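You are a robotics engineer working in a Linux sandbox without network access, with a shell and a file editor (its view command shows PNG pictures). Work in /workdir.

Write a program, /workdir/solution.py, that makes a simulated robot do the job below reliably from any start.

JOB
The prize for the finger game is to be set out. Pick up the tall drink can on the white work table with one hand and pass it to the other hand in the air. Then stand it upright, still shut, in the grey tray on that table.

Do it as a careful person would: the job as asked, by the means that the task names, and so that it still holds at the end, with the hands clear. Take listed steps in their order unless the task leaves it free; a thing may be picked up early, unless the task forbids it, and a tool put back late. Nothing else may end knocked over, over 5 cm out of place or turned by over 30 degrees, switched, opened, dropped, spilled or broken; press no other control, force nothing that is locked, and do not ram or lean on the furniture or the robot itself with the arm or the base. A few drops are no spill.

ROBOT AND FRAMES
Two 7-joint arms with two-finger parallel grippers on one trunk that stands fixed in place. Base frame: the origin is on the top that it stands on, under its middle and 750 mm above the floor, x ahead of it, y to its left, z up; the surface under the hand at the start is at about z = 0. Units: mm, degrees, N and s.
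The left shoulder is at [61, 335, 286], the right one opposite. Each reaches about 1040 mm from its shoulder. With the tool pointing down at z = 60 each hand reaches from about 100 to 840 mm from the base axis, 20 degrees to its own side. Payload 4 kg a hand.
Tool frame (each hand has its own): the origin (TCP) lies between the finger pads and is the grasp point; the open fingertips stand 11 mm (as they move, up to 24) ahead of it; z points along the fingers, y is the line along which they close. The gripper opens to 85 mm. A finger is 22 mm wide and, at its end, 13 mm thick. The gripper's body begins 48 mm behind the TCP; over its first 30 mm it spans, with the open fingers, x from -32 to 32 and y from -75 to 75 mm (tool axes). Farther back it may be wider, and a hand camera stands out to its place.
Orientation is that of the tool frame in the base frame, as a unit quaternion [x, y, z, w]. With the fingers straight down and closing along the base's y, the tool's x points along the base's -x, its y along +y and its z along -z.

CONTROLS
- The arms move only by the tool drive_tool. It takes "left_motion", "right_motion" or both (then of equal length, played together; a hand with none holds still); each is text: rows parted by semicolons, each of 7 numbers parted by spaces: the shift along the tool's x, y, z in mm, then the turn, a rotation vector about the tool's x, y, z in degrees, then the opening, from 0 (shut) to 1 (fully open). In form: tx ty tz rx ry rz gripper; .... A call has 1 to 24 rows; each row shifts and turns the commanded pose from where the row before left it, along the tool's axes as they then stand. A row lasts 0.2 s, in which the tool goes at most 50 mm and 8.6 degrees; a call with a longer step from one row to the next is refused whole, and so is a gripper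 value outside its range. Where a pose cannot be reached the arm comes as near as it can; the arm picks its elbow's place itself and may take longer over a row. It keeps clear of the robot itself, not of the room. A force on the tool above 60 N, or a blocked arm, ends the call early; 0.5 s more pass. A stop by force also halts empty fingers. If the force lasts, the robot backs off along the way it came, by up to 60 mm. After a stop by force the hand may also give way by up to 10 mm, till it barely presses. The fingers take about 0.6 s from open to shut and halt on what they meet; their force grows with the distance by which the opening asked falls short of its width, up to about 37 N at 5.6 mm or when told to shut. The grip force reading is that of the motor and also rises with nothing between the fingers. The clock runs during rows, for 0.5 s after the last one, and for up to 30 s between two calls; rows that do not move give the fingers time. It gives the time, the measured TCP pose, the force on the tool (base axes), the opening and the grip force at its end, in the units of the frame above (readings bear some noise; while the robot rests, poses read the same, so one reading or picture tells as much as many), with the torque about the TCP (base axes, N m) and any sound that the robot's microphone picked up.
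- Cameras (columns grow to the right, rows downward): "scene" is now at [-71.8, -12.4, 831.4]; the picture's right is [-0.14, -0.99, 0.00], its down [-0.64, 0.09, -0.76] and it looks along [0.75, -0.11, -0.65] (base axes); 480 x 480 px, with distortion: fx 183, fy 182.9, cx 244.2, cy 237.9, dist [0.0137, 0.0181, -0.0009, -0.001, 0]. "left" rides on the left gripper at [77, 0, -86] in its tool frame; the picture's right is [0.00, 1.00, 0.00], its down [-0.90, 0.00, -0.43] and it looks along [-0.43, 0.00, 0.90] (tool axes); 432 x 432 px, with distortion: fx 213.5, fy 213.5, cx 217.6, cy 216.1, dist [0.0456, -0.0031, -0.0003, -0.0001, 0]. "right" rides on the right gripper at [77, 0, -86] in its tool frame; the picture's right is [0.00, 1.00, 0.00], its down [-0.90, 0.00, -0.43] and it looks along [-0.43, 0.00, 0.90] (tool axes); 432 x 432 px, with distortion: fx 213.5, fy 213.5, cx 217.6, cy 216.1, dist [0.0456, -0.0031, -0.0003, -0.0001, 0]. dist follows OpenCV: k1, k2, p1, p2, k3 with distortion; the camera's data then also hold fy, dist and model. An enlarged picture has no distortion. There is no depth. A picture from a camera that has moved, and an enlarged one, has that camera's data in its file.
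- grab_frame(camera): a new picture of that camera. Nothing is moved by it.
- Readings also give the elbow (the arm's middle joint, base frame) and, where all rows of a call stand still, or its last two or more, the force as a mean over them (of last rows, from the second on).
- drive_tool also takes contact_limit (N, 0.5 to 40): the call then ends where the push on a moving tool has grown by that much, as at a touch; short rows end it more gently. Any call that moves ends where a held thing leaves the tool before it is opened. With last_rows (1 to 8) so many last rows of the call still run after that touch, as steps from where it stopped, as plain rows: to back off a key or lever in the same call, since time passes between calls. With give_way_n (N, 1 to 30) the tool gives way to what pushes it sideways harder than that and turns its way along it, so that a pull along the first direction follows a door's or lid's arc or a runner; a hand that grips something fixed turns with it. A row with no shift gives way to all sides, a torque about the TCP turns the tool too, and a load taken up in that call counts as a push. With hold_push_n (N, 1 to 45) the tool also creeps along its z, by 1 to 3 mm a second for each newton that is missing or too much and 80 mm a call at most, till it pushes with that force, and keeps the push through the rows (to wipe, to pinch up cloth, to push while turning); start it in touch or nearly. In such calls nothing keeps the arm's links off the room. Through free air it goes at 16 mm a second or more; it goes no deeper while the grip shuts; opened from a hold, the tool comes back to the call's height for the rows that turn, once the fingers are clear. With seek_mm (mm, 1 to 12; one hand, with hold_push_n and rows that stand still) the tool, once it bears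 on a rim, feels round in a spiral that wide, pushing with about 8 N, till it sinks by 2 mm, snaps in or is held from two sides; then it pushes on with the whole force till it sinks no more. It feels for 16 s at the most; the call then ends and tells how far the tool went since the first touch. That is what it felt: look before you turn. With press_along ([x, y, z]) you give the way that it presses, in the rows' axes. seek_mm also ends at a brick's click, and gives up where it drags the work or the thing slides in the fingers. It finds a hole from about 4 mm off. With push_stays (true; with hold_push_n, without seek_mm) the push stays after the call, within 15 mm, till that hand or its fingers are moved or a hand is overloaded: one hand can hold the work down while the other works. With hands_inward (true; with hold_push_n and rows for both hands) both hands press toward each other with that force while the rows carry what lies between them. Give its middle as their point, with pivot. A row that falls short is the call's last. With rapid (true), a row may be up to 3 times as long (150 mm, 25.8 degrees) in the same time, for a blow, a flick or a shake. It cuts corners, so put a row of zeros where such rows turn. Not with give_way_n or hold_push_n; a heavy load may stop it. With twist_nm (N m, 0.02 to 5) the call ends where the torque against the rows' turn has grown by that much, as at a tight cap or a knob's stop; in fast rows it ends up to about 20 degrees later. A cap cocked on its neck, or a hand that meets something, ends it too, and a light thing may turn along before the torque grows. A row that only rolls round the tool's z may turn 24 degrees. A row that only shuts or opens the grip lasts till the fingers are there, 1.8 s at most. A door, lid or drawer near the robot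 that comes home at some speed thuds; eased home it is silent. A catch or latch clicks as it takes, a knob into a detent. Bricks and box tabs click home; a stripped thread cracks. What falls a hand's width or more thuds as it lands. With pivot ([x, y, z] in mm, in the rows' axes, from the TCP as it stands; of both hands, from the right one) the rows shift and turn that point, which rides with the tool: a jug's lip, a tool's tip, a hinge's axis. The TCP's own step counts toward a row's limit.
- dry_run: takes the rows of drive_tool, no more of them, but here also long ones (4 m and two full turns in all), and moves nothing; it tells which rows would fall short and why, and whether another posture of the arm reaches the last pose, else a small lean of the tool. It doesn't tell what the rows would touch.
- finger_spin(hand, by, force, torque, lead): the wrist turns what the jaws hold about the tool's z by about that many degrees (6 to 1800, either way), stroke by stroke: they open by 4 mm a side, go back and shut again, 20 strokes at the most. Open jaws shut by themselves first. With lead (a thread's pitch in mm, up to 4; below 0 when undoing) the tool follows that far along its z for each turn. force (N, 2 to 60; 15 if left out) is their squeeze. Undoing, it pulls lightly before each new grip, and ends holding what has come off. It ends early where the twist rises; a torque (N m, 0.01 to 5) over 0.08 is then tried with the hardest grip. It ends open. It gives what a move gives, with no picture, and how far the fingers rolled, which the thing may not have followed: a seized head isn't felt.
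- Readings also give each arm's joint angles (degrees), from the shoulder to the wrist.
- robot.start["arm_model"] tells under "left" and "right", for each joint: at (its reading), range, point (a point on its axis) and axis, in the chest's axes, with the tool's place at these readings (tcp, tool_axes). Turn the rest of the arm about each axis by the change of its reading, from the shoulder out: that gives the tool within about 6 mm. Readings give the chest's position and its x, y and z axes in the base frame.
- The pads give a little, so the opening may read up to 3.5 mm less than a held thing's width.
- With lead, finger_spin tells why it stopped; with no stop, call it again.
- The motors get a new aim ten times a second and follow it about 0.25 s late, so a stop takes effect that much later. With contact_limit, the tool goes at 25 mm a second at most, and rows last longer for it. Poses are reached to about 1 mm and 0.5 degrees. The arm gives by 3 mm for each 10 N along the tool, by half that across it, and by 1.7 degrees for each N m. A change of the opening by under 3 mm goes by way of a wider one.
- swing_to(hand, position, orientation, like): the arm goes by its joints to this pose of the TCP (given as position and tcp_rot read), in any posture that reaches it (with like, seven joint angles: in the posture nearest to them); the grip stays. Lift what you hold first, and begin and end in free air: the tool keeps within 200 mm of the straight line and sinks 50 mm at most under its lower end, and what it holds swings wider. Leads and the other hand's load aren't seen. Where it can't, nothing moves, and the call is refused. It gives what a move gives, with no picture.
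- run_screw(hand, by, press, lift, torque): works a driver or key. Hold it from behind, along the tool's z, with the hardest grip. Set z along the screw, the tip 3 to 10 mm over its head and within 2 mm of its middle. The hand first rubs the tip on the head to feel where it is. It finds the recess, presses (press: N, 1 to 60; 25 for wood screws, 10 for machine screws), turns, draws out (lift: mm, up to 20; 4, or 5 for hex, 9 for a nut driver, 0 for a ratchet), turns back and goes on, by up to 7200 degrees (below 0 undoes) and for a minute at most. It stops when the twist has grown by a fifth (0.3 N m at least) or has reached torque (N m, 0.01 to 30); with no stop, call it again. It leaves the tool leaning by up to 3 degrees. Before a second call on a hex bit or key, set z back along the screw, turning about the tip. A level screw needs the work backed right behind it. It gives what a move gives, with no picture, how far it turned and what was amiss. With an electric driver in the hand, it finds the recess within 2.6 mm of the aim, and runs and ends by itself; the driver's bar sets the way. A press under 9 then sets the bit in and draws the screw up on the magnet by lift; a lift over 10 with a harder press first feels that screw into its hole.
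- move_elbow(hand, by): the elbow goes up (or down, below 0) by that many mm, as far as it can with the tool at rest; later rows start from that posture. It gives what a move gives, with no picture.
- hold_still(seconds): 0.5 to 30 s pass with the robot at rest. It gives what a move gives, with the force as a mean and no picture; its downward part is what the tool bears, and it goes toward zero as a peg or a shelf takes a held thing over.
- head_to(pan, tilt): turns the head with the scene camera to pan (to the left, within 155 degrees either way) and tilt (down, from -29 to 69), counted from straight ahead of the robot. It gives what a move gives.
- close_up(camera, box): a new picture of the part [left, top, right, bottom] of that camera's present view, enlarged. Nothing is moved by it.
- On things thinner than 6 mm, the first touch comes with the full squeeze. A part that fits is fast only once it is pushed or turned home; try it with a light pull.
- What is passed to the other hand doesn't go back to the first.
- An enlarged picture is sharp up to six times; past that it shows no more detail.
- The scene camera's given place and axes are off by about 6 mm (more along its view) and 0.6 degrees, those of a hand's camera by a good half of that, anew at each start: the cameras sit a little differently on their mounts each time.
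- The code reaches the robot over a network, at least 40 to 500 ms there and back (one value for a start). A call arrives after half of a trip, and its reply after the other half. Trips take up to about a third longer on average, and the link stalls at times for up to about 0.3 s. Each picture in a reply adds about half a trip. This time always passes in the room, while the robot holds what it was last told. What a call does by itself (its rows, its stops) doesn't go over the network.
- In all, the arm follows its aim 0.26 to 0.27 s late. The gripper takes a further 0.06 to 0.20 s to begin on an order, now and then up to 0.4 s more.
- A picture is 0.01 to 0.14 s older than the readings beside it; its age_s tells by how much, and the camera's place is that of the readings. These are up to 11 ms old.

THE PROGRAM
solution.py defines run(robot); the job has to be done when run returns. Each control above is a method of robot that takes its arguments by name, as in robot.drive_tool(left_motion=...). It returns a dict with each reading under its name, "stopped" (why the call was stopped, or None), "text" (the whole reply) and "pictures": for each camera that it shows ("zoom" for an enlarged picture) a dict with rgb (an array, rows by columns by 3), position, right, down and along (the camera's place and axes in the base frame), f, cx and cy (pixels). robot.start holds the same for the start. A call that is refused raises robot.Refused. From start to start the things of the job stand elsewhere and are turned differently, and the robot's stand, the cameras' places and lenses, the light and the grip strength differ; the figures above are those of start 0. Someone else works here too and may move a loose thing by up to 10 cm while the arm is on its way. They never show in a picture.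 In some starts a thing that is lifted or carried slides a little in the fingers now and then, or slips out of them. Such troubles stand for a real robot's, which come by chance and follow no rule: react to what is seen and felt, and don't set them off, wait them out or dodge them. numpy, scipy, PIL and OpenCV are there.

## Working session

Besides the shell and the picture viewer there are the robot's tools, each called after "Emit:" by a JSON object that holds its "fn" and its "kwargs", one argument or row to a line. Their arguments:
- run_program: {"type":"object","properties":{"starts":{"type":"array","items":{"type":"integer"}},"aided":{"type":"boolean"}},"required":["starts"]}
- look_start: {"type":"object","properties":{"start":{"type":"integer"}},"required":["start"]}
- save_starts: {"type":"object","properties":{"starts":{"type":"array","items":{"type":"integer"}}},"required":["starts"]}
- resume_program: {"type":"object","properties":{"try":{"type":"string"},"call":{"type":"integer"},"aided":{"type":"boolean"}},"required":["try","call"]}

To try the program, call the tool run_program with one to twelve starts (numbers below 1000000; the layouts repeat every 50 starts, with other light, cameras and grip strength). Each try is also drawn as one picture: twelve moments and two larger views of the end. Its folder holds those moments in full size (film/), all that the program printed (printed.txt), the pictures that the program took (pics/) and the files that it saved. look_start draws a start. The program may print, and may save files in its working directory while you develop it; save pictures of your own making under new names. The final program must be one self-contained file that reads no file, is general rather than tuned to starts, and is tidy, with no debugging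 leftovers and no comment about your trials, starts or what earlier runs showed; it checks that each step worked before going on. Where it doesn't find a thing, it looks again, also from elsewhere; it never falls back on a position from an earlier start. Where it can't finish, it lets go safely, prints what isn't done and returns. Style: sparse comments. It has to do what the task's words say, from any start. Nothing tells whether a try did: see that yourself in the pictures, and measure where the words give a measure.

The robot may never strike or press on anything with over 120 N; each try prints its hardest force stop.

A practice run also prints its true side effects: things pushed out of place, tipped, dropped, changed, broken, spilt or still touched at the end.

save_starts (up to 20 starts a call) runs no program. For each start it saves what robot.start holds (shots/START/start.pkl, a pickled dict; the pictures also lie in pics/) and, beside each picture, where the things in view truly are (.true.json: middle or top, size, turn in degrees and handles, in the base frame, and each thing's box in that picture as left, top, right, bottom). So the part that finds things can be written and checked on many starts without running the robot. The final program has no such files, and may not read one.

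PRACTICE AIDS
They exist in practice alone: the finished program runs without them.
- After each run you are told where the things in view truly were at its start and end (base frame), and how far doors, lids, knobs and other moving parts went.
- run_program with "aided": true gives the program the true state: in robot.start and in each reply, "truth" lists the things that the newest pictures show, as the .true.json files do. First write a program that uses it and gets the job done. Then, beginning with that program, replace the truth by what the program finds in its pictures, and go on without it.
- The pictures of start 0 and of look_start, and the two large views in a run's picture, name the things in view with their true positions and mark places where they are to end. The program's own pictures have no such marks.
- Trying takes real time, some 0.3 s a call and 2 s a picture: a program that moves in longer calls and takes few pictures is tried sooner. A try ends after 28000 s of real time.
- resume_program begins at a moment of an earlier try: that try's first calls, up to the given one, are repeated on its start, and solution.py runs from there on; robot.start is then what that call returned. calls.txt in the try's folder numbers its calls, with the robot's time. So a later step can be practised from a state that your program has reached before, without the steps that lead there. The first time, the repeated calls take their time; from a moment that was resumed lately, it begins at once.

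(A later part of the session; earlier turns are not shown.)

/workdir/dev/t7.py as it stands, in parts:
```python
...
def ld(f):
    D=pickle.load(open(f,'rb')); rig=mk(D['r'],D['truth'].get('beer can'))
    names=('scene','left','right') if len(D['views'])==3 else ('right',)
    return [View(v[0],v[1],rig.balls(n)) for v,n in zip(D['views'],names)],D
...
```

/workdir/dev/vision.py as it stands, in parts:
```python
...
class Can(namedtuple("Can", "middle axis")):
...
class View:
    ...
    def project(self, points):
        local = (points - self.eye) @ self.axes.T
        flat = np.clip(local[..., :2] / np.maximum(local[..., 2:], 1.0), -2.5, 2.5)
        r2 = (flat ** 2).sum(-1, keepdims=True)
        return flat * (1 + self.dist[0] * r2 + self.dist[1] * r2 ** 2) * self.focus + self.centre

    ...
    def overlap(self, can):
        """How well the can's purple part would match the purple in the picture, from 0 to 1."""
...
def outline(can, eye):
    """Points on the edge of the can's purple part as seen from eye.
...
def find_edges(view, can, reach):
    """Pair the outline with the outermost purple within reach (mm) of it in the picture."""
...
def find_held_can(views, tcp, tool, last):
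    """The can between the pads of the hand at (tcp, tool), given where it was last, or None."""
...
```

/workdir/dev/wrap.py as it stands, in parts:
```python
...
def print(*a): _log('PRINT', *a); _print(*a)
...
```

Emit:
{"fn": "run_program", "kwargs": {
  "starts": [151,158,168,152,154,155,159,156],
  "aided": true
}}

```text
start 151: the program ran to its end; ended at 139 s after 115 calls; force stops 0; side effects: can tipped; picture: runs/011_start151/film.png
truly, at the start (base frame, mm): beer can middle [657.0, -213.0, 84.0], turned 172.0 degrees; print tray top [588.0, 27.0, 3.0], turned 10.0 degrees; ring pull middle [657.0, -214.0, 165.0], turned 172.0 degrees; printed block middle [385.0, 60.0, 11.0], turned -86.0 degrees; sponge middle [385.0, -335.0, 16.0]; kitchen scale middle [260.0, 260.0, 9.0], turned -90.0 degrees; tumbler middle [500.0, -450.0, 46.0], turned -90.0 degrees; printed gear middle [238.0, 25.0, 9.0], turned -73.0 degrees; printed gear middle [210.0, 70.0, 9.0], turned -90.0 degrees; kitchen scale tare button middle [174.0, 205.0, 19.0], slid to -0.0 (shut 0.0, open 2.0); scrap cup middle [340.0, -470.0, 33.0], turned -90.0 degrees; pliers middle [238.0, -208.0, 8.0], turned -20.0 degrees; support scrap middle [357.0, -470.0, 10.0], turned -10.0 degrees; support scrap middle [332.0, -456.0, 10.0], turned -90.0 degrees; printed gear middle [190.0, 18.0, 9.0], turned -56.0 degrees; sanding block middle [210.0, -320.0, 15.0], turned 5.0 degrees
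truly, at the end (base frame, mm): beer can middle [533.0, 19.0, 36.0], turned -29.0 degrees; print tray top [583.0, 28.0, 3.0], turned 10.0 degrees; kitchen scale middle [260.0, 260.0, 9.0], turned -90.0 degrees; sponge middle [385.0, -335.0, 16.0]; tumbler middle [500.0, -450.0, 46.0], turned -90.0 degrees; kitchen scale tare button middle [174.0, 205.0, 19.0], slid to -0.0 (shut 0.0, open 2.0); scrap cup middle [340.0, -470.0, 33.0], turned -90.0 degrees; printed block middle [385.0, 60.0, 11.0], turned -86.0 degrees; support scrap middle [357.0, -470.0, 10.0], turned -10.0 degrees; hex key middle [250.0, 460.0, 3.0], turned -10.0 degrees; sanding block middle [210.0, -320.0, 15.0], turned 5.0 degrees; support scrap middle [332.0, -484.0, 10.0], turned -50.0 degrees; pliers middle [238.0, -208.0, 8.0], turned -20.0 degrees; printed gear middle [210.0, 70.0, 9.0], turned -90.0 degrees; glue stick middle [530.0, -570.0, 49.0], turned -90.0 degrees
truly, parts that move: kitchen scale tare button slides from 0 (shut) to 2 (open) mm: -0 at the start, -0 to -0 on the way, -0 at the end
Taking it up again: the can slipped out of the right hand.
Taking it up again: the can slipped out of the right hand.
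Taking it up again: the right hand fell short of its aim.
Not done: the can was not passed from hand to hand or stood in the tray, as the tray is nowhere to be seen.

start 158: the program ran to its end; ended at 219 s after 157 calls; force stops 0; side effects: none; picture: runs/011_start158/film.png
truly, at the start (base frame, mm): beer can middle [863.0, -114.0, 84.0], turned 22.0 degrees; print tray top [510.0, 161.0, 3.0], turned -90.0 degrees; printed block middle [385.0, 110.0, 11.0], turned -86.0 degrees; sponge middle [385.0, -285.0, 16.0]; tumbler middle [500.0, -400.0, 46.0], turned -90.0 degrees; kitchen scale middle [260.0, 310.0, 9.0], turned -90.0 degrees; scrap cup middle [340.0, -420.0, 33.0], turned -90.0 degrees; support scrap middle [357.0, -420.0, 10.0], turned -10.0 degrees; support scrap middle [332.0, -406.0, 10.0], turned -90.0 degrees; printed gear middle [238.0, 75.0, 9.0], turned -73.0 degrees; printed gear middle [210.0, 120.0, 9.0], turned -90.0 degrees; glue stick middle [530.0, -520.0, 49.0], turned -90.0 degrees; support scrap middle [332.0, -434.0, 10.0], turned -50.0 degrees; pliers middle [238.0, -158.0, 8.0], turned -20.0 degrees; sanding block middle [210.0, -270.0, 15.0], turned 5.0 degrees; hex key middle [250.0, 510.0, 3.0], turned -10.0 degrees
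truly, at the end (base frame, mm): beer can middle [502.0, 154.0, 88.0], turned -23.0 degrees; print tray top [510.0, 161.0, 3.0], turned -90.0 degrees; ring pull middle [502.0, 155.0, 169.0], turned -23.0 degrees; kitchen scale middle [260.0, 310.0, 9.0], turned -90.0 degrees; printed block middle [385.0, 110.0, 11.0], turned -86.0 degrees; bed cleaner bottle trigger middle [479.0, -689.0, 180.0], turned to -0.0 degrees (shut 0.0, open 20.0); printed gear middle [210.0, 120.0, 9.0], turned -90.0 degrees; hex key middle [250.0, 510.0, 3.0], turned -10.0 degrees; printed gear middle [238.0, 75.0, 9.0], turned -73.0 degrees; tumbler middle [500.0, -400.0, 46.0], turned -90.0 degrees; glue stick middle [530.0, -520.0, 49.0], turned -90.0 degrees; printed gear middle [190.0, 68.0, 9.0], turned -56.0 degrees; bed cleaner bottle middle [490.0, -660.0, 112.0], turned 70.0 degrees; scrap cup middle [340.0, -420.0, 33.0], turned -90.0 degrees; sponge middle [385.0, -285.0, 16.0]
truly, parts that move: bed cleaner bottle trigger turns from 0 (shut) to 20 (open) degrees: -0 at the start, -0 to -0 on the way, -0 at the end; kitchen scale tare button slides from 0 (shut) to 2 (open) mm: -0 at the start, -0 to -0 on the way, -0 at the end
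Taking it up again: the can slipped out of the left hand.
Taking it up again: the can had to be laid down within easier reach.
The can was passed from the right hand to the left and stands in the tray.

start 168: the program ran to its end; ended at 161 s after 114 calls; force stops 0; side effects: can tipped; picture: runs/011_start168/film.png
truly, at the start (base frame, mm): beer can middle [893.0, -166.0, 84.0], turned -10.0 degrees; print tray top [588.0, 85.0, 3.0], turned 97.0 degrees; printed block middle [435.0, 110.0, 11.0], turned -86.0 degrees; sponge middle [435.0, -285.0, 16.0]; printed gear middle [288.0, 75.0, 9.0], turned -73.0 degrees; printed gear middle [260.0, 120.0, 9.0], turned -90.0 degrees; tumbler middle [550.0, -400.0, 46.0], turned -90.0 degrees; printed gear middle [240.0, 68.0, 9.0], turned -56.0 degrees; scrap cup middle [390.0, -420.0, 33.0], turned -90.0 degrees; support scrap middle [382.0, -406.0, 10.0], turned -90.0 degrees; support scrap middle [407.0, -420.0, 10.0], turned -10.0 degrees; kitchen scale middle [310.0, 310.0, 9.0], turned -90.0 degrees; support scrap middle [382.0, -434.0, 10.0], turned -50.0 degrees; kitchen scale tare button middle [224.0, 255.0, 19.0], slid to -0.0 (shut 0.0, open 2.0); sanding block middle [260.0, -270.0, 15.0], turned 5.0 degrees; glue stick middle [580.0, -520.0, 49.0], turned -90.0 degrees
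truly, at the end (base frame, mm): beer can middle [642.0, -123.0, 32.0], turned 41.0 degrees; print tray top [586.0, 92.0, 3.0], turned 97.0 degrees; printed block middle [435.0, 110.0, 11.0], turned -86.0 degrees; bed cleaner bottle trigger middle [529.0, -689.0, 180.0], turned to -0.0 degrees (shut 0.0, open 20.0); sponge middle [435.0, -285.0, 16.0]; tumbler middle [550.0, -400.0, 46.0], turned -90.0 degrees; glue stick middle [580.0, -520.0, 49.0], turned -90.0 degrees; scrap cup middle [390.0, -420.0, 33.0], turned -90.0 degrees; bed cleaner bottle middle [540.0, -660.0, 112.0], turned 70.0 degrees; pliers middle [288.0, -158.0, 8.0], turned -20.0 degrees; printed gear middle [288.0, 75.0, 9.0], turned -73.0 degrees
truly, parts that move: kitchen scale tare button slides from 0 (shut) to 2 (open) mm: -0 at the start, -0 to -0 on the way, -0 at the end; bed cleaner bottle trigger turns from 0 (shut) to 20 (open) degrees: -0 at the start, -0 to -0 on the way, -0 at the end
Taking it up again: the can slipped out of the left hand.
Not done: the can was not stood in the tray, as the fallen can cannot be turned upright.

start 152: the program ran to its end; ended at 238 s after 278 calls; force stops 0; side effects: none; picture: runs/011_start152/film.png
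truly, at the start (base frame, mm): beer can middle [733.0, -11.0, 84.0], turned 149.0 degrees; print tray top [560.0, 161.0, 3.0], turned -90.0 degrees; printed block middle [435.0, 110.0, 11.0], turned -86.0 degrees; kitchen scale middle [310.0, 310.0, 9.0], turned -90.0 degrees; ring pull middle [733.0, -12.0, 165.0], turned 149.0 degrees; printed gear middle [288.0, 75.0, 9.0], turned -73.0 degrees; printed gear middle [260.0, 120.0, 9.0], turned -90.0 degrees; sponge middle [435.0, -285.0, 16.0]; pliers middle [288.0, -158.0, 8.0], turned -20.0 degrees; printed gear middle [240.0, 68.0, 9.0], turned -56.0 degrees; sanding block middle [260.0, -270.0, 15.0], turned 5.0 degrees; hex key middle [300.0, 510.0, 3.0], turned -10.0 degrees; tumbler middle [550.0, -400.0, 46.0], turned -90.0 degrees; scrap cup middle [390.0, -420.0, 33.0], turned -90.0 degrees; support scrap middle [407.0, -420.0, 10.0], turned -10.0 degrees; support scrap middle [382.0, -434.0, 10.0], turned -50.0 degrees
truly, at the end (base frame, mm): beer can middle [739.0, -5.0, 84.0], turned 146.0 degrees; print tray top [560.0, 161.0, 3.0], turned -90.0 degrees; ring pull middle [739.0, -5.0, 165.0], turned 146.0 degrees; printed block middle [435.0, 110.0, 11.0], turned -86.0 degrees; kitchen scale middle [310.0, 310.0, 9.0], turned -90.0 degrees; sponge middle [435.0, -285.0, 16.0]; tumbler middle [550.0, -400.0, 46.0], turned -90.0 degrees; printed gear middle [260.0, 120.0, 9.0], turned -90.0 degrees; printed gear middle [288.0, 75.0, 9.0], turned -73.0 degrees; hex key middle [300.0, 510.0, 3.0], turned -10.0 degrees; printed gear middle [240.0, 68.0, 9.0], turned -56.0 degrees; pliers middle [288.0, -158.0, 8.0], turned -20.0 degrees
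truly, parts that move: kitchen scale tare button slides from 0 (shut) to 2 (open) mm: -0 at the start, -0 to -0 on the way, -0 at the end
Taking it up again: the can does not come to bear where it should.
Taking it up again: the can does not come to bear where it should.
Taking it up again: the can does not come to bear where it should.
Taking it up again: the can does not come to bear where it should.
Taking it up again: the can does not come to bear where it should.
Taking it up again: the can does not come to bear where it should.
Taking it up again: the can does not come to bear where it should.
Taking it up again: the can does not come to bear where it should.
Taking it up again: the can does not come to bear where it should.
Taking it up again: the can does not come to bear where it should.
Taking it up again: the can does not come to bear where it should.
Taking it up again: the can does not come to bear where it should.
Taking it up again: the can does not come to bear where it should.
Taking it up again: the can does not come to bear where it should.
Taking it up again: the can does not come to bear where it should.
Taking it up again: the can does not come to bear where it should.
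Not done: the can was not passed from hand to hand or stood in the tray, as too many attempts failed.

start 154: the program ran to its end; ended at 164 s after 127 calls; force stops 0; side effects: none; picture: runs/011_start154/film.png
truly, at the start (base frame, mm): beer can middle [688.0, -12.0, 84.0], turned 2.0 degrees; print tray top [510.0, 111.0, 3.0], turned -90.0 degrees; ring pull middle [688.0, -11.0, 165.0], turned 2.0 degrees; printed block middle [385.0, 60.0, 11.0], turned -86.0 degrees; sponge middle [385.0, -335.0, 16.0]; pliers middle [238.0, -207.0, 8.0], turned -20.0 degrees; printed gear middle [238.0, 25.0, 9.0], turned -73.0 degrees; kitchen scale middle [260.0, 260.0, 9.0], turned -90.0 degrees; printed gear middle [190.0, 18.0, 9.0], turned -56.0 degrees; sanding block middle [210.0, -320.0, 15.0], turned 5.0 degrees; printed gear middle [210.0, 70.0, 9.0], turned -90.0 degrees; tumbler middle [500.0, -450.0, 46.0], turned -90.0 degrees; scrap cup middle [340.0, -470.0, 33.0], turned -90.0 degrees
truly, at the end (base frame, mm): beer can middle [510.0, 115.0, 88.0], turned -85.0 degrees; print tray top [510.0, 111.0, 3.0], turned -90.0 degrees; ring pull middle [511.0, 115.0, 169.0], turned -85.0 degrees; kitchen scale middle [260.0, 260.0, 9.0], turned -90.0 degrees; printed block middle [385.0, 60.0, 11.0], turned -86.0 degrees; tumbler middle [500.0, -450.0, 46.0], turned -90.0 degrees; sponge middle [385.0, -335.0, 16.0]; kitchen scale tare button middle [174.0, 205.0, 19.0], slid to -0.0 (shut 0.0, open 2.0); hex key middle [250.0, 460.0, 3.0], turned -10.0 degrees; printed gear middle [210.0, 70.0, 9.0], turned -90.0 degrees; printed gear middle [238.0, 25.0, 9.0], turned -73.0 degrees; glue stick middle [530.0, -570.0, 49.0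], turned -90.0 degrees; scrap cup middle [340.0, -470.0, 33.0], turned -90.0 degrees; printed gear middle [190.0, 18.0, 9.0], turned -56.0 degrees; pliers middle [238.0, -207.0, 8.0], turned -20.0 degrees
truly, parts that move: kitchen scale tare button slides from 0 (shut) to 2 (open) mm: -0 at the start, -0 to -0 on the way, -0 at the end
Taking it up again: forced lay.
The can was passed from the right hand to the left and stands in the tray.

start 155: the program ran to its end; ended at 255 s after 166 calls; force stops 0; side effects: none; picture: runs/011_start155/film.png
truly, at the start (base frame, mm): beer can middle [704.0, -120.0, 84.0], turned -159.0 degrees; print tray top [510.0, 111.0, 3.0], turned -90.0 degrees; sponge middle [385.0, -335.0, 16.0]; printed block middle [385.0, 60.0, 11.0], turned -86.0 degrees; pliers middle [238.0, -207.0, 8.0], turned -20.0 degrees; kitchen scale middle [260.0, 260.0, 9.0], turned -90.0 degrees; sanding block middle [210.0, -320.0, 15.0], turned 5.0 degrees; kitchen scale tare button middle [174.0, 205.0, 19.0], slid to -0.0 (shut 0.0, open 2.0); printed gear middle [210.0, 70.0, 9.0], turned -90.0 degrees; tumbler middle [500.0, -450.0, 46.0], turned -90.0 degrees; printed gear middle [238.0, 25.0, 9.0], turned -73.0 degrees; scrap cup middle [340.0, -470.0, 33.0], turned -90.0 degrees; printed gear middle [190.0, 18.0, 9.0], turned -56.0 degrees; hex key middle [250.0, 460.0, 3.0], turned -10.0 degrees; marker pen middle [195.0, -460.0, 9.0], turned -78.0 degrees
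truly, at the end (base frame, mm): beer can middle [495.0, 119.0, 88.0], turned -115.0 degrees; print tray top [507.0, 118.0, 3.0], turned -90.0 degrees; ring pull middle [495.0, 118.0, 169.0], turned -115.0 degrees; kitchen scale middle [260.0, 260.0, 9.0], turned -90.0 degrees; printed block middle [385.0, 60.0, 11.0], turned -86.0 degrees; tumbler middle [500.0, -450.0, 46.0], turned -90.0 degrees; sponge middle [385.0, -335.0, 16.0]; kitchen scale tare button middle [174.0, 205.0, 19.0], slid to -0.0 (shut 0.0, open 2.0); hex key middle [250.0, 460.0, 3.0], turned -10.0 degrees; printed gear middle [210.0, 70.0, 9.0], turned -90.0 degrees; printed gear middle [238.0, 25.0, 9.0], turned -73.0 degrees; glue stick middle [530.0, -570.0, 49.0], turned -90.0 degrees; scrap cup middle [340.0, -470.0, 33.0], turned -90.0 degrees; printed gear middle [190.0, 18.0, 9.0], turned -56.0 degrees; pliers middle [238.0, -207.0, 8.0], turned -20.0 degrees
truly, parts that move: kitchen scale tare button slides from 0 (shut) to 2 (open) mm: -0 at the start, -0 to -0 on the way, -0 at the end
Taking it up again: forced lay.
Taking it up again: the can has to be stood down and taken by its top.
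The can was passed from the right hand to the left and stands in the tray.

start 159: the program ran to its end; ended at 210 s after 123 calls; force stops 0; side effects: none; picture: runs/011_start159/film.png
truly, at the start (base frame, mm): beer can middle [681.0, -41.0, 84.0], turned -152.0 degrees; print tray top [510.0, 161.0, 3.0], turned -90.0 degrees; ring pull middle [681.0, -42.0, 165.0], turned -152.0 degrees; printed block middle [385.0, 110.0, 11.0], turned -86.0 degrees; sponge middle [385.0, -285.0, 16.0]; pliers middle [238.0, -158.0, 8.0], turned -20.0 degrees; kitchen scale middle [260.0, 310.0, 9.0], turned -90.0 degrees; printed gear middle [238.0, 75.0, 9.0], turned -73.0 degrees; printed gear middle [210.0, 120.0, 9.0], turned -90.0 degrees; tumbler middle [500.0, -400.0, 46.0], turned -90.0 degrees; sanding block middle [210.0, -270.0, 15.0], turned 5.0 degrees; kitchen scale tare button middle [174.0, 255.0, 19.0], slid to -0.0 (shut 0.0, open 2.0); printed gear middle [190.0, 68.0, 9.0], turned -56.0 degrees; scrap cup middle [340.0, -420.0, 33.0], turned -90.0 degrees; support scrap middle [357.0, -420.0, 10.0], turned -10.0 degrees; support scrap middle [332.0, -434.0, 10.0], turned -50.0 degrees
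truly, at the end (base frame, mm): beer can middle [515.0, 154.0, 88.0], turned -94.0 degrees; print tray top [509.0, 169.0, 3.0], turned -89.0 degrees; ring pull middle [516.0, 154.0, 169.0], turned -94.0 degrees; kitchen scale middle [260.0, 310.0, 9.0], turned -90.0 degrees; printed block middle [385.0, 110.0, 11.0], turned -86.0 degrees; kitchen scale tare button middle [174.0, 255.0, 19.0], slid to -0.0 (shut 0.0, open 2.0); bed cleaner bottle trigger middle [479.0, -689.0, 180.0], turned to -0.0 degrees (shut 0.0, open 20.0); printed gear middle [210.0, 120.0, 9.0], turned -90.0 degrees; tumbler middle [500.0, -400.0, 46.0], turned -90.0 degrees; glue stick middle [530.0, -520.0, 49.0], turned -90.0 degrees; hex key middle [250.0, 510.0, 3.0], turned -10.0 degrees; printed gear middle [238.0, 75.0, 9.0], turned -73.0 degrees; bed cleaner bottle middle [490.0, -660.0, 112.0], turned 70.0 degrees; printed gear middle [190.0, 68.0, 9.0], turned -56.0 degrees; scrap cup middle [340.0, -420.0, 33.0], turned -90.0 degrees; sponge middle [385.0, -285.0, 16.0]
truly, parts that move: kitchen scale tare button slides from 0 (shut) to 2 (open) mm: -0 at the start, -0 to -0 on the way, -0 at the end; bed cleaner bottle trigger turns from 0 (shut) to 20 (open) degrees: -0 at the start, -0 to -0 on the way, -0 at the end
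Taking it up again: forced lay.
The can was passed from the right hand to the left and stands in the tray.

start 156: the program ran to its end; ended at 275 s after 154 calls; force stops 0; side effects: none; picture: runs/011_start156/film.png
truly, at the start (base frame, mm): beer can middle [642.0, -195.0, 84.0], turned -149.0 degrees; print tray top [569.0, 80.0, 3.0], turned 76.0 degrees; ring pull middle [642.0, -196.0, 165.0], turned -149.0 degrees; glue stick middle [530.0, -470.0, 49.0], turned -90.0 degrees; tumbler middle [500.0, -350.0, 46.0], turned -90.0 degrees; printed block middle [385.0, 160.0, 11.0], turned -86.0 degrees; bed cleaner bottle middle [490.0, -610.0, 112.0], turned 70.0 degrees; scrap cup middle [340.0, -370.0, 33.0], turned -90.0 degrees; support scrap middle [357.0, -370.0, 10.0], turned -10.0 degrees; sponge middle [385.0, -235.0, 16.0]; printed gear middle [238.0, 125.0, 9.0], turned -73.0 degrees; printed gear middle [210.0, 170.0, 9.0], turned -90.0 degrees; printed gear middle [190.0, 118.0, 9.0], turned -56.0 degrees; kitchen scale middle [260.0, 360.0, 9.0], turned -90.0 degrees; index card middle [320.0, -585.0, 1.0], turned -104.0 degrees; kitchen scale tare button middle [174.0, 305.0, 19.0], slid to -0.0 (shut 0.0, open 2.0)
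truly, at the end (base frame, mm): beer can middle [572.0, 90.0, 88.0], turned -93.0 degrees; print tray top [574.0, 85.0, 3.0], turned 74.0 degrees; ring pull middle [573.0, 90.0, 169.0], turned -93.0 degrees; printed block middle [385.0, 160.0, 11.0], turned -86.0 degrees; bed cleaner bottle trigger middle [479.0, -639.0, 180.0], turned to -0.0 degrees (shut 0.0, open 20.0); kitchen scale middle [260.0, 360.0, 9.0], turned -90.0 degrees; printed gear middle [238.0, 125.0, 9.0], turned -73.0 degrees; glue stick middle [530.0, -470.0, 49.0], turned -90.0 degrees; printed gear middle [210.0, 170.0, 9.0], turned -90.0 degrees; bed cleaner bottle middle [490.0, -610.0, 112.0], turned 70.0 degrees; tumbler middle [500.0, -350.0, 46.0], turned -90.0 degrees; printed gear middle [190.0, 118.0, 9.0], turned -56.0 degrees; kitchen scale tare button middle [174.0, 305.0, 19.0], slid to -0.0 (shut 0.0, open 2.0); scrap cup middle [340.0, -370.0, 33.0], turned -90.0 degrees; support scrap middle [357.0, -370.0, 10.0], turned -10.0 degrees; sponge middle [385.0, -235.0, 16.0]
truly, parts that move: kitchen scale tare button slides from 0 (shut) to 2 (open) mm: -0 at the start, -0 to -0 on the way, -0 at the end; bed cleaner bottle trigger turns from 0 (shut) to 20 (open) degrees: -0 at the start, -0 to -0 on the way, -0 at the end
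Taking it up again: forced lay.
Taking it up again: the can slipped out of the left hand.
The can was passed from the right hand to the left and stands in the tray.
```

```bash
cd /workdir; sed -n 1,48p runs/011_start152/log.txt | cut -c1-250
```

```text
/workdir/runs/011_start152
#1 t=2.1 drive_tool left n=7 ask=85.0 p=[500,215,290] F=[0.9,0.2,0.5] op=85.5 gf=0.0 q=[-18,30,-54,82,24,80,144] can=[733,-11,84]t0 tray=[560,161,3]-90.0 
#2 t=3.6 drive_tool left n=3 ask=85.0 p=[499,213,381] F=[-0.3,0.3,-0.6] op=85.5 gf=0.0 q=[-16,28,-55,68,22,95,146] can=[733,-11,84]t0 tray=[560,161,3]-90.0 
#3 t=4.7 drive_tool right n=2 ask=85.0 p=[470,-169,330] F=[0,-0.7,-0.4] op=85.2 gf=0.0 q=[-4,22,-38,80,14,83,146] can=[733,-11,84]t0 tray=[560,161,3]-90.0 
#4 t=15.7 swing_to right n=1 ask=0.0 p=[560,-270,320] F=[0.3,-1.2,0.2] op=85.2 gf=0.0 q=[-43,12,-29,124,90,-37,-54] can=[733,-11,84]t0 tray=[560,161,3]-90.0 
#5 t=16.6 drive_tool left n=1 ask=85.0 p=[499,222,381] F=[-0.4,1,0.1] op=85.5 gf=0.0 q=[-18,27,-55,68,22,95,148] can=[733,-11,84]t0 tray=[560,161,3]-90.0 
#6 t=27.1 swing_to left n=1 ask=0.0 p=[500,250,300] F=[0.9,0.6,-0.3] op=85.5 gf=0.0 q=[-32,22,-3,128,97,-69,-33] can=[733,-11,84]t0 tray=[560,161,3]-90.0 
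#7 t=28.4 head_to right n=1 ask=0.0 p=[560,-270,320] F=[0.2,0.2,0.7] op=85.2 gf=0.1 q=[-43,12,-29,124,90,-37,-54] can=[733,-11,84]t0 tray=[560,161,3]-90.0 
   v01 can [736,-12,85] t0.0 err=[3,-1,1] tt=0 m=0.81 0.6s
   v02 tray [560,160] 91 err=[0,-1] 1.0
   spot [620,-112]
#12 t=34.2 drive_tool right n=8 ask=85.0 p=[663,-78,252] F=[0.1,0.4,-0.4] op=85.2 gf=0.2 q=[-9,35,-25,113,44,-29,-14] can=[733,-11,84]t0 tray=[560,161,3]-90.0 
   v03 follow [736,-12,85] t0.0 err=[3,-1,1] tt=0 sh=0.96 m=0.79 d=0
#16 t=38.0 drive_tool right n=4 ask=85.0 p=[661,-79,176] F=[0.1,-0.1,-0.4] op=85.2 gf=0.0 q=[-5,44,-19,116,37,-40,-3] can=[733,-11,84]t0 tray=[560,161,3]-90.0 
   v04 follow [736,-12,85] t0.0 err=[3,-1,1] tt=0 sh=0.96 m=0.82 d=0
#20 t=41.0 drive_tool right n=3 ask=85.0 p=[699,-46,153] F=[0.1,-0.1,0.2] op=85.2 gf=0.0 q=[-0,50,-18,107,35,-37,-2] can=[733,-11,84]t0 tray=[560,161,3]-90.0 
   v05 follow [736,-12,85] t0.0 err=[3,-1,1] tt=0 sh=0.91 m=0.73 d=0
#24 t=45.2 drive_tool right n=9 ask=85.0 p=[734,-12,130] F=[-0.6,0.6,0.3] op=85.2 gf=0.0 q=[4,55,-18,98,33,-34,-2] can=[733,-11,84]t0 tray=[560,161,3]-90.0 
   v06 follow [736,-11,85] t0.0 err=[3,-0,1] tt=0 sh=0.78 m=0.50 d=1
#28 t=49.0 drive_tool right n=4 ask=61.3 p=[734,-12,131] F=[-1.5,2.2,1.1] op=64.4 gf=14.8 q=[4,55,-18,98,34,-33,-3] can=[734,-12,84]t0 tray=[560,161,3]-90.0 
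#29 t=50.8 drive_tool right n=4 ask=58.0 p=[733,-12,131] F=[-1.3,0,0.2] op=63.6 gf=29.6 q=[4,55,-18,99,33,-34,-2] can=[734,-12,84]t0 tray=[560,161,3]-90.0 
   v07 held [736,-10,86] t0.6 err=[2,2,2] tt=0 h=129 m=0.48 0.6s
#33 t=55.1 drive_tool right n=10 ask=58.0 p=[736,-13,228] F=[-0.4,0,-5.2] op=63.6 gf=30.8 q=[-0,45,-25,97,38,-20,-9] can=[736,-9,150]t2 tray=[560,161,3]-90.0 
   v08 held [740,-10,134] t0.7 err=[4,-1,-16] tt=2 h=178 m=0.59 1.0s
#37 t=62.3 drive_tool right n=22 ask=58.0 p=[736,-12,163] F=[0.6,0,-4.9] op=63.6 gf=30.5 q=[3,51,-19,98,34,-29,-5] can=[736,-8,85]t2 tray=[560,161,3]-90.0 
   v09 held [741,-9,71] t1.8 err=[4,-1,-15] tt=2 h=176 m=0.57 0.8s
#41 t=65.2 drive_tool right n=1 ask=58.0 p=[735,-12,163] F=[-0.2,1.6,-5.5] op=63.6 gf=31.2 q=[4,51,-19,98,34,-29,-5] can=[735,-8,85]t2 tray=[560,161,3]-90.0 
   v10 held [740,-9,69] t1.4 err=[4,-1,-16] tt=2 h=178 m=0.56 0.8s
#45 t=68.0 drive_tool right n=1 ask=58.0 p=[736,-12,166] F=[-0.6,-0.4,-4.6] op=63.6 gf=30.3 q=[3,51,-19,98,34,-29,-5] can=[736,-8,87]t2 tray=[560,161,3]-90.0 
   v11 held [741,-9,71] t2.4 err=[5,-1,-16] tt=2 h=179 m=0.36 0.6s
PRINT Taking it up again: the can does not come to bear where it should.
   v12 held [741,-9,70] t2.4 err=[5,-1,-17] tt=2 h=179 m=0.36 1.0s
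#52 t=72.5 drive_tool right n=1 ask=58.0 p=[736,-11,166] F=[0.5,0.2,-5.1] op=63.6 gf=30.4 q=[3,51,-19,98,34,-29,-5] can=[736,-8,88]t2 tray=[560,161,3]-90.0 
   v13 held [741,-8,73] t1.8 err=[5,-0,-15] tt=2 h=177 m=0.56 0.8s
#56 t=75.2 drive_tool right n=1 ask=58.0 p=[736,-11,164] F=[0.7,0.8,-5.8] op=63.6 gf=30.6 q=[4,51,-19,98,34,-29,-5] can=[736,-8,86]t2 tray=[560,161,3]-90.0 
   v14 held [741,-8,70] t1.5 err=[5,-0,-16] tt=2 h=178 m=0.56 1.0s
#60 t=78.2 drive_tool right n=1 ask=58.0 p=[736,-11,165] F=[-0.3,-0.1,-4.8] op=63.6 gf=30.4 q=[4,51,-19,98,34,-29,-5] can=[736,-8,86]t2 tray=[560,161,3]-90.0 
   v15 held [741,-8,71] t2.0 err=[5,-0,-15] tt=2 h=178 m=0.57 0.7s
PRINT Taking it up again: the can does not come to bear where it should.
   v16 held [741,-8,70] t1.6 err=[5,-0,-16] tt=2 h=179 m=0.57 1.1s
#67 t=83.0 drive_tool right n=1 ask=58.0 p=[736,-12,166] F=[-0.1,0,-4.3] op=63.6 gf=30.4 q=[3,51,-19,98,35,-29,-5] can=[736,-9,87]t2 tray=[560,161,3]-90.0 
   v17 held [741,-10,71] t1.4 err=[5,-1,-16] tt=2 h=179 m=0.57 1.0s
#71 t=86.0 drive_tool right n=1 ask=58.0 p=[737,-12,166] F=[0.2,0.9,-5.7] op=63.6 gf=30.7 q=[3,51,-20,98,35,-29,-5] can=[738,-9,88]t2 tray=[560,161,3]-90.0 
   v18 held [742,-10,73] t1.7 err=[5,-1,-15] tt=2 h=177 m=0.56 1.1s
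#75 t=89.1 drive_tool right n=1 ask=58.0 p=[737,-12,164] F=[0.3,1,-5.3] op=63.6 gf=30.8 q=[3,51,-19,98,35,-29,-5] can=[738,-8,86]t2 tray=[560,161,3]-90.0 
   v19 held [742,-9,70] t1.4 err=[4,-1,-16] tt=2 h=178 m=0.56 1.0s
PRINT Taking it up again: the can does not come to bear where it should.
   v20 held [742,-9,68] t1.1 err=[4,-1,-18] tt=2 h=180 m=0.56 0.9s
```

```bash
cd /workdir/dev; cat t7.py; cat t9.py
```

```text
from full import *
import pickle,glob,sys
from PIL import Image
np.set_printoptions(precision=0,suppress=True,linewidth=200)
class R: pass
def mk(r,T=None):
    rig=Rig.__new__(Rig); rig.readings=r; rig.hands=[]
    for n in ('right','left'):
        h=Hand(rig,n,0,0,None,None)
        if T and r[n+'_gripper_force']>3: h.note_load(Can(np.array(T['centre'],float),UP))
    return rig
def ld(f):
    D=pickle.load(open(f,'rb')); rig=mk(D['r'],D['truth'].get('beer can'))
    names=('scene','left','right') if len(D['views'])==3 else ('right',)
    return [View(v[0],v[1],rig.balls(n)) for v,n in zip(D['views'],names)],D
def old(d,fs):
    V=[]
    for f in fs:
        D=pickle.load(open(f'{d}/{f}.pkl','rb')); cam=f.split('_')[-1]; T={t['name']:t for t in D['truth']}
        V.append(View(D['pic'],8 if cam=='scene' else 2.5,mk(D['r'],T.get('beer can')).balls(cam)))
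    return V,T
def e(tr,T): return 'NONE' if tr is None else f"{np.linalg.norm(tr.middle-T['top'][:2]):.0f}/{(tr.yaw-T['yaw']+90)%180-90:.0f}"
if __name__=='__main__':
    for d in sorted(glob.glob('../runs/00[89]_*')+glob.glob('../runs/01*')):
        o=[d[8:]]
        for f in sorted(glob.glob(d+'/v*_tray.pkl')):
            V,D=ld(f); T=D['truth'].get('print tray')
            if T: o.append(e(find_tray(V),T))
        print(*o)
    for d in sorted(glob.glob('../runs/006_*')):
        o=[d[8:]]
        for fs in (['a_scene','a_left','a_right'],['a_scene'],['l_scene','l_right'],['m_scene','m_right'],['m_scene'],['n_scene','n_right','n_left']):
            try: V,T=old(d,fs)
            except FileNotFoundError: continue
            if 'print tray' in T: o.append(fs[0][0]+str(len(fs))+':'+e(find_tray(V),T['print tray']))
        print(*o)
    import json
    o=[]
    for i in range(30):
        s=pickle.load(open(f'../shots/{i}/start.pkl','rb')); rig=mk(s)
        T=[t for t in json.load(open(f'../shots/{i}/pics/000_scene.true.json'))['things'] if t['name']=='print tray']
        if T: o.append(f"{i}:"+e(find_tray([View(s['pictures'][c],5,rig.balls(c)) for c in ('scene','left','right')]),T[0]))
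    print(*o)
from t7 import *
from multiprocessing import Pool
import full
def one(f):
    V,D=ld(f); T=D['truth'].get('beer can')
    if T is None: return None
    for v,g in zip(V,G): v.error=g
    can=find_held_can(V,D['tcp'],D['tool'],Can(*D['last']))
    if can is None: print('NONE',f); return None
    e=(can.middle-T['centre']); R=D['tool']; hd=np.cross(UP,R[:,1])
    return e@hd,e@R[:,1],e[2],can.tilt-T['tilt'],R[2,2]<-0.35
fs=sorted(glob.glob('../runs/00[89]_*/v*_held.pkl')+glob.glob('../runs/01*/v*_held.pkl'))
np.set_printoptions(precision=1)
for G in eval(sys.argv[1]):
    with Pool(8) as p: E=np.array([e for e in p.map(one,fs) if e])
    for k in (1,0): X=E[E[:,4]==k,:4]; print(G,'right' if k else 'left ',len(X),X.mean(0),X.std(0),np.abs(X).max(0))
```

```bash
cd /workdir/dev; cat vision.py control.py > full.py; cat > t10.py <<'E'
from t7 import *
def draw(f,out):
    V,D=ld(f); T=D['truth']['beer can']
    can=find_held_can(V,D['tcp'],D['tool'],Can(*D['last']))
    tc=Can(np.array(T['centre'],float),can.axis)
    ims=[]
    for v in V:
        im=cv2.resize(np.ascontiguousarray(v.pic['rgb']),None,fx=520/v.shape[0],fy=520/v.shape[0]); k=520/v.shape[0]
        ed=cv2.resize(np.uint8(v.purple),im.shape[1::-1],interpolation=0); ed=ed-cv2.erode(ed,np.ones((3,3))); im[ed>0]=(255,255,0)
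        for c,col in ((can,(255,0,0)),(tc,(0,255,0))):
            m=outline(c,v.eye)
            if m:
                for p in v.project(m[0]): cv2.circle(im,tuple(int(x) for x in p*k),2,col,-1)
        ims.append(im[:520,:520]); 
        print(v.shape, None if find_edges(v,can,5) is None else len(find_edges(v,can,5)[0]), v.overlap(can), v.overlap(tc))
    ims=[np.pad(i,((0,520-i.shape[0]),(0,520-i.shape[1]),(0,0))) for i in ims]
    Image.fromarray(np.hstack(ims)).save(out); print(can,T['centre'])
draw(sys.argv[1],'/tmp/a.png')
E
python t10.py ../runs/011_start152/v08_held.pkl
```

```text
(480, 480) 3 0.48398811488940247 0.44896030245746693
(432, 432) 45 0.6692357096981374 0.6464891041162227
(432, 432) 11 0.6259891711786756 0.4895583704210887
Can(middle=array([740., -10., 134.]), axis=array([-0., -0.,  1.])) [736.0, -9.0, 150.0]
```

View /tmp/a.png

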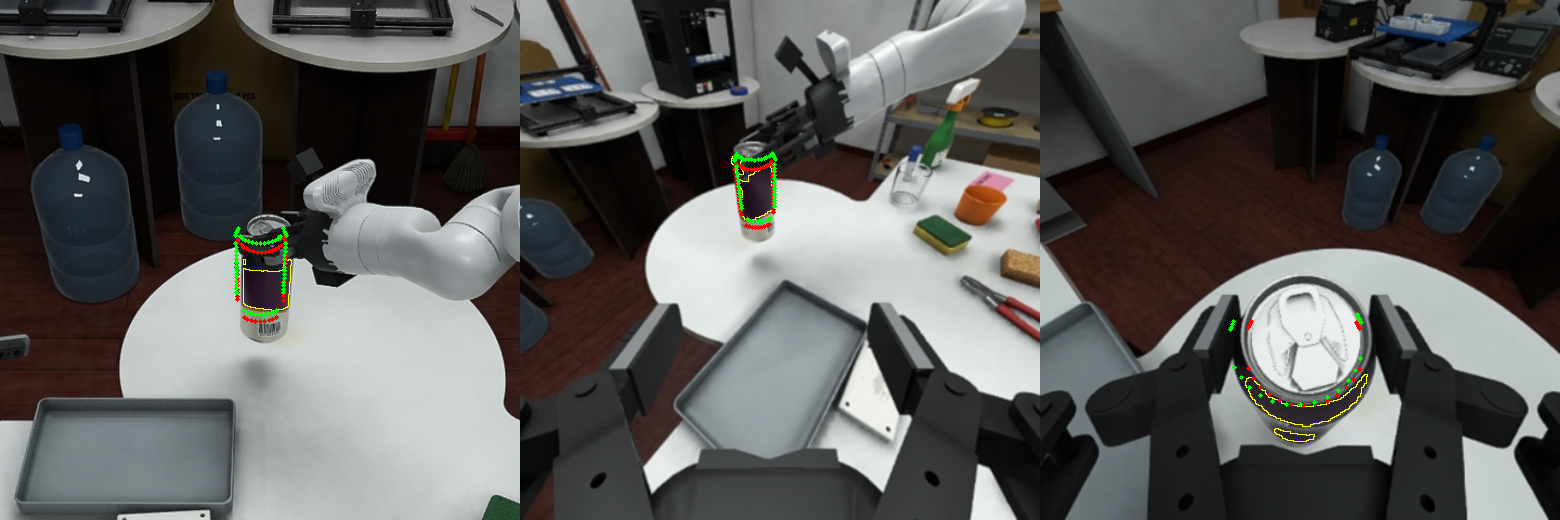

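```bash
cd /workdir; grep -n "forced" runs/011_start151/log.txt | head -2; awk '/forced drop/{f=1} f' runs/011_start151/log.txt | cut -c1-230 | tail -48; echo;  awk '/forced drop/{f=1} f' runs/011_start168/log.txt | cut -c1-230 | tail -24
```

```text
31:PRINT forced drop
#50 t=65.5 drive_tool right n=11 ask=85.0 p=[558,-270,319] F=[-0.2,0,-0.4] op=85.3 gf=0.1 q=[-25,10,-8,125,88,-42,-54] can=[617,-10,53]t105 tray=[588,32,3]10.0 
#51 t=66.3 drive_tool left n=1 ask=85.0 p=[500,250,300] F=[-0.7,-0.1,-0.2] op=85.2 gf=0.0 q=[-33,22,-3,128,97,-69,-33] can=[617,-10,53]t105 tray=[588,32,3]10.0 
#52 t=67.3 head_to right n=1 ask=0.0 p=[558,-270,320] F=[0.3,-0.2,0.1] op=85.3 gf=0.0 q=[-25,10,-8,125,89,-42,-54] can=[617,-10,53]t105 tray=[588,32,3]10.0 
   v10 can [615,-10,53] t103.0 err=[-2,-0,-0] tt=105 m=0.67 2.5s
   v11 tray [588,36] 10 err=[0,4] 0.0
   spot [632,-140]
#57 t=73.1 drive_tool left n=6 ask=85.0 p=[429,387,380] F=[0.5,0.1,0.3] op=85.2 gf=0.0 q=[-50,16,7,115,117,-93,-44] can=[617,-10,53]t105 tray=[588,32,3]10.0 
#58 t=73.1 dry_run right n=12 ask=85.0 p=[558,-270,319] F=[0.4,-0.3,-0.4] op=85.3 gf=0.1 q=[-25,10,-8,125,89,-42,-54] can=[617,-10,53]t105 tray=[588,32,3]10.0  every row is in reach
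#59 t=77.3 drive_tool right n=18 ask=85.0 p=[593,39,195] F=[0.7,0.5,1.3] op=85.3 gf=0.0 q=[56,64,53,34,155,-96,-126] can=[617,-10,53]t105 tray=[588,32,3]10.0 
   v12 follow [614,-12,47] t99.0 err=[-3,-2,-6] tt=105 sh=1.04 m=0.45 d=7
#63 t=80.0 drive_tool right n=5 ask=85.0 p=[604,13,110] F=[1,0.4,0.2] op=85.3 gf=0.1 q=[58,67,53,47,153,-82,-123] can=[617,-10,53]t105 tray=[588,32,3]10.0 
   v13 follow [613,-12,46] t98.9 err=[-4,-2,-7] tt=105 sh=0.78 m=0.37 d=1
#67 t=84.3 drive_tool right n=12 ask=85.0 p=[613,-10,48] F=[-0.4,-0.1,-0.3] op=85.3 gf=0.0 q=[58,70,53,54,151,-73,-120] can=[617,-10,53]t105 tray=[588,32,3]10.0 
   v14 follow [618,-10,41] t94.7 err=[1,-0,-12] tt=105 sh=0.36 m=0.30 d=7
#71 t=87.4 drive_tool right n=4 ask=61.3 p=[614,-11,50] F=[1.5,0.5,3] op=64.4 gf=16.3 q=[58,70,53,53,151,-74,-121] can=[614,-10,53]t105 tray=[585,31,3]10.0 
#72 t=89.0 drive_tool right n=4 ask=58.0 p=[614,-11,50] F=[1.6,0.3,3.3] op=63.9 gf=31.9 q=[58,70,53,53,151,-73,-121] can=[614,-10,53]t105 tray=[585,31,3]10.0 
#73 t=92.0 drive_tool right n=11 ask=58.0 p=[592,38,185] F=[0.5,-0.4,-0.6] op=58.1 gf=0.1 q=[58,65,57,36,152,-94,-125] can=[533,19,36]t90 tray=[583,28,3]10.0 STOP stopped in row 11 (right hand): the held thing left the tool; the c
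PRINT Taking it up again: the can slipped out of the right hand.
#74 t=94.0 hold_still right n=1 ask=0.0 p=[592,38,185] F=[-1.2,-0.5,-0.6] op=58.1 gf=0.1 q=[58,65,57,36,152,-94,-125] can=[533,19,36]t90 tray=[583,28,3]10.0 
#75 t=95.8 drive_tool right n=4 ask=85.0 p=[592,38,185] F=[0.6,-0.7,0.2] op=85.3 gf=0.2 q=[58,65,57,36,152,-94,-125] can=[533,19,36]t90 tray=[583,28,3]10.0 
#76 t=97.6 drive_tool right n=6 ask=85.0 p=[584,58,241] F=[0.2,0.4,-0.4] op=85.3 gf=0.0 q=[53,65,56,18,150,-108,-130] can=[533,19,36]t90 tray=[583,28,3]10.0 
#77 t=98.8 drive_tool right n=4 ask=85.0 p=[579,66,264] F=[-0.7,-0.5,0.6] op=85.3 gf=0.0 q=[48,67,58,2,145,-117,-135] can=[533,19,36]t90 tray=[583,28,3]10.0  right hand out of reach, approached as far as the arm can: row 2 (row 2:
PRINT Taking it up again: the right hand fell short of its aim.
#78 t=100.5 drive_tool right n=4 ask=85.0 p=[571,-17,334] F=[0.1,0,-0.3] op=85.3 gf=0.0 q=[57,54,66,34,151,-107,-117] can=[533,19,36]t90 tray=[583,28,3]10.0 
#79 t=105.8 swing_to right n=1 ask=0.0 p=[560,-270,320] F=[-0.8,-0.6,0.7] op=85.3 gf=0.1 q=[-43,13,-28,124,91,-38,-54] can=[533,19,36]t90 tray=[583,28,3]10.0 
#80 t=107.6 drive_tool left n=6 ask=85.0 p=[498,250,301] F=[-0.5,-0.4,0.6] op=85.2 gf=0.1 q=[-33,22,-3,128,97,-70,-33] can=[533,19,36]t90 tray=[583,28,3]10.0 
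#81 t=108.7 head_to right n=1 ask=0.0 p=[560,-270,320] F=[0.5,0,1.2] op=85.3 gf=0.1 q=[-43,13,-28,124,91,-38,-54] can=[533,19,36]t90 tray=[583,28,3]10.0 
   v15 can [529,18,38] t92.3 err=[-4,-1,2] tt=90 m=0.82 2.4s
   v16 tray NONE
#86 t=113.1 drive_tool right n=1 ask=85.0 p=[560,-270,320] F=[-0.2,0.4,0.1] op=85.3 gf=0.0 q=[-43,12,-28,125,89,-38,-53] can=[533,19,36]t90 tray=[583,28,3]10.0 
#87 t=113.9 drive_tool left n=1 ask=85.0 p=[502,250,301] F=[-0.4,-0.3,0.1] op=85.2 gf=0.0 q=[-33,22,-3,127,97,-69,-33] can=[533,19,36]t90 tray=[583,28,3]10.0 
#88 t=114.9 head_to right n=1 ask=0.0 p=[560,-270,320] F=[-0.6,0.2,1.6] op=85.3 gf=0.1 q=[-43,12,-28,125,89,-38,-53] can=[533,19,36]t90 tray=[583,28,3]10.0 
   v17 tray NONE
#93 t=117.8 drive_tool right n=5 ask=85.0 p=[492,-342,400] F=[0.1,0.2,-0.5] op=85.3 gf=0.0 q=[-56,-0,-17,119,111,-63,-71] can=[533,19,36]t90 tray=[583,28,3]10.0 
#94 t=119.4 drive_tool left n=5 ask=85.0 p=[429,319,381] F=[-0.1,-0.1,0.1] op=85.2 gf=0.1 q=[-45,10,4,123,113,-87,-46] can=[533,19,36]t90 tray=[583,28,3]10.0 
#95 t=120.5 head_to right n=1 ask=0.0 p=[492,-342,400] F=[0.6,0.6,0.2] op=85.3 gf=0.1 q=[-56,-0,-17,119,111,-63,-71] can=[533,19,36]t90 tray=[583,28,3]10.0 
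   v18 tray NONE
#100 t=123.8 drive_tool right n=7 ask=85.0 p=[689,-289,358] F=[-0.5,0.6,0.3] op=85.3 gf=0.0 q=[-34,24,-26,98,112,-34,-80] can=[533,19,36]t90 tray=[583,28,3]10.0 
#101 t=126.1 drive_tool left n=8 ask=85.0 p=[632,272,338] F=[0.4,-0.2,0.3] op=85.2 gf=0.0 q=[-27,30,-4,102,100,-67,-52] can=[533,19,36]t90 tray=[583,28,3]10.0 
#102 t=127.4 head_to right n=1 ask=0.0 p=[689,-290,359] F=[-0.3,0,-0.7] op=85.3 gf=0.0 q=[-34,24,-26,99,112,-34,-80] can=[533,19,36]t90 tray=[583,28,3]10.0 
   v19 tray NONE
#107 t=131.0 drive_tool right n=9 ask=85.0 p=[429,-290,378] F=[-0.7,-1.1,0.3] op=85.3 gf=0.0 q=[-58,-11,-17,132,108,-66,-66] can=[533,19,36]t90 tray=[583,28,3]10.0 
#108 t=133.4 drive_tool left n=9 ask=85.0 p=[367,268,363] F=[-0.1,-0.3,-0.4] op=85.2 gf=0.1 q=[-46,2,6,137,115,-86,-39] can=[533,19,36]t90 tray=[583,28,3]10.0 
#109 t=134.8 head_to right n=1 ask=0.0 p=[430,-289,378] F=[-0.7,-1.2,-0.5] op=85.3 gf=0.0 q=[-58,-11,-17,132,108,-66,-67] can=[533,19,36]t90 tray=[583,28,3]10.0 
   v20 tray NONE
#114 t=137.5 drive_tool right n=4 ask=85.0 p=[430,-289,378] F=[-0.4,-0.6,-0.1] op=85.3 gf=0.1 q=[-58,-11,-17,132,108,-66,-67] can=[533,19,36]t90 tray=[583,28,3]10.0 
#115 t=138.9 drive_tool left n=4 ask=85.0 p=[367,268,363] F=[0.8,-0.1,0.1] op=85.2 gf=0.2 q=[-46,2,6,136,115,-86,-39] can=[533,19,36]t90 tray=[583,28,3]10.0 
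PRINT Not done: the can was not passed from hand to hand or stood in the tray, as the tray is nowhere to be seen.

   v17 can [681,-151,40] t94.4 err=[-2,3,8] tt=90 m=0.75 1.7s
   v18 tray [592,84] 96 err=[4,-1] -1.0
   spot [628,-152]
#89 t=121.5 drive_tool right n=6 ask=85.0 p=[490,-411,399] F=[-0.3,-0.4,0.5] op=84.8 gf=0.0 q=[-52,5,-5,113,115,-70,-68] can=[683,-154,32]t90 tray=[588,85,3]97.0 
#90 t=121.5 dry_run left n=12 ask=85.0 p=[502,250,300] F=[0.3,-0.7,1] op=84.6 gf=0.1 q=[-34,22,-6,127,97,-68,-33] can=[683,-154,32]t90 tray=[588,85,3]97.0  every row is in reach
#91 t=125.3 drive_tool left n=14 ask=85.0 p=[647,-111,183] F=[0.5,0,-0.1] op=84.6 gf=0.1 q=[47,53,33,55,141,-61,-143] can=[683,-154,32]t90 tray=[588,85,3]97.0 
   v19 follow [681,-151,37] t91.8 err=[-2,3,5] tt=90 sh=1.07 m=0.76 d=4
#95 t=128.5 drive_tool left n=4 ask=85.0 p=[666,-131,102] F=[0.6,0.4,0.5] op=84.6 gf=0.0 q=[46,61,32,52,137,-56,-142] can=[683,-154,32]t90 tray=[588,85,3]97.0 
   v20 follow [682,-151,36] t91.3 err=[-1,3,4] tt=90 sh=1.04 m=0.70 d=1
#99 t=133.4 drive_tool left n=12 ask=85.0 p=[681,-150,39] F=[1.1,0.2,0] op=84.6 gf=0.1 q=[45,69,31,45,137,-54,-144] can=[683,-154,32]t90 tray=[588,85,3]97.0 
   v21 follow [684,-150,36] t91.5 err=[1,4,4] tt=90 sh=0.98 m=0.62 d=2
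#103 t=137.0 drive_tool left n=4 ask=61.3 p=[680,-150,39] F=[-0.4,-0.2,0.3] op=65.8 gf=20.9 q=[45,69,31,45,137,-54,-144] can=[683,-154,32]t90 tray=[588,85,3]97.0 
#104 t=138.7 drive_tool left n=4 ask=58.0 p=[680,-150,39] F=[-0.5,-0.9,1.9] op=64.9 gf=35.0 q=[45,69,31,45,137,-54,-145] can=[683,-154,32]t90 tray=[588,85,3]97.0 
#105 t=142.4 drive_tool left n=11 ask=58.0 p=[648,-108,179] F=[0,0,-5.1] op=64.9 gf=35.3 q=[48,53,34,55,140,-62,-143] can=[650,-112,170]t90 tray=[588,85,3]97.0 
#106 t=142.4 dry_run left n=12 ask=58.0 p=[648,-108,179] F=[0,0,-5.1] op=64.9 gf=35.3 q=[48,53,34,55,140,-62,-143] can=[650,-112,170]t90 tray=[588,85,3]97.0  left hand would fall short: row 8, 9, 10, 11, 12 (row 8: joint 7 at its 
#107 swing_to REFUSED it found no way there; nothing moved
#108 swing_to REFUSED it found no way there; nothing moved
#109 t=144.6 drive_tool right n=4 ask=85.0 p=[490,-410,399] F=[0.3,0.7,-1.3] op=84.8 gf=0.0 q=[-52,5,-5,113,115,-70,-68] can=[650,-112,170]t90 tray=[588,85,3]97.0 
#110 t=150.9 drive_tool left n=24 ask=58.0 p=[649,-108,107] F=[-0.6,-0.3,-4.4] op=64.9 gf=35.8 q=[47,57,32,60,138,-53,-139] can=[651,-112,98]t90 tray=[588,85,3]97.0 
#111 t=155.1 drive_tool left n=24 ask=58.0 p=[648,-108,63] F=[0.6,0.3,-5.1] op=64.9 gf=35.6 q=[47,60,31,62,135,-49,-137] can=[651,-111,54]t91 tray=[587,87,3]97.0 STOP stopped in row 17 (left hand): the force on the tool changed by
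#112 t=157.0 drive_tool left n=4 ask=85.0 p=[649,-108,65] F=[0.2,0.2,0] op=85.3 gf=0.0 q=[47,60,31,62,135,-49,-137] can=[642,-123,32]t90 tray=[586,92,3]97.0 
#113 t=158.9 drive_tool left n=6 ask=85.0 p=[636,-92,121] F=[-1.5,-0.6,-0.2] op=85.3 gf=0.1 q=[48,54,33,65,137,-52,-136] can=[642,-123,32]t90 tray=[586,92,3]97.0 
#114 t=160.7 drive_tool left n=5 ask=85.0 p=[617,-67,250] F=[-1,-0.5,-0.4] op=85.3 gf=0.0 q=[50,43,37,62,142,-65,-141] can=[642,-123,32]t90 tray=[586,92,3]97.0 
PRINT Not done: the can was not stood in the tray, as the fallen can cannot be turned upright.
```

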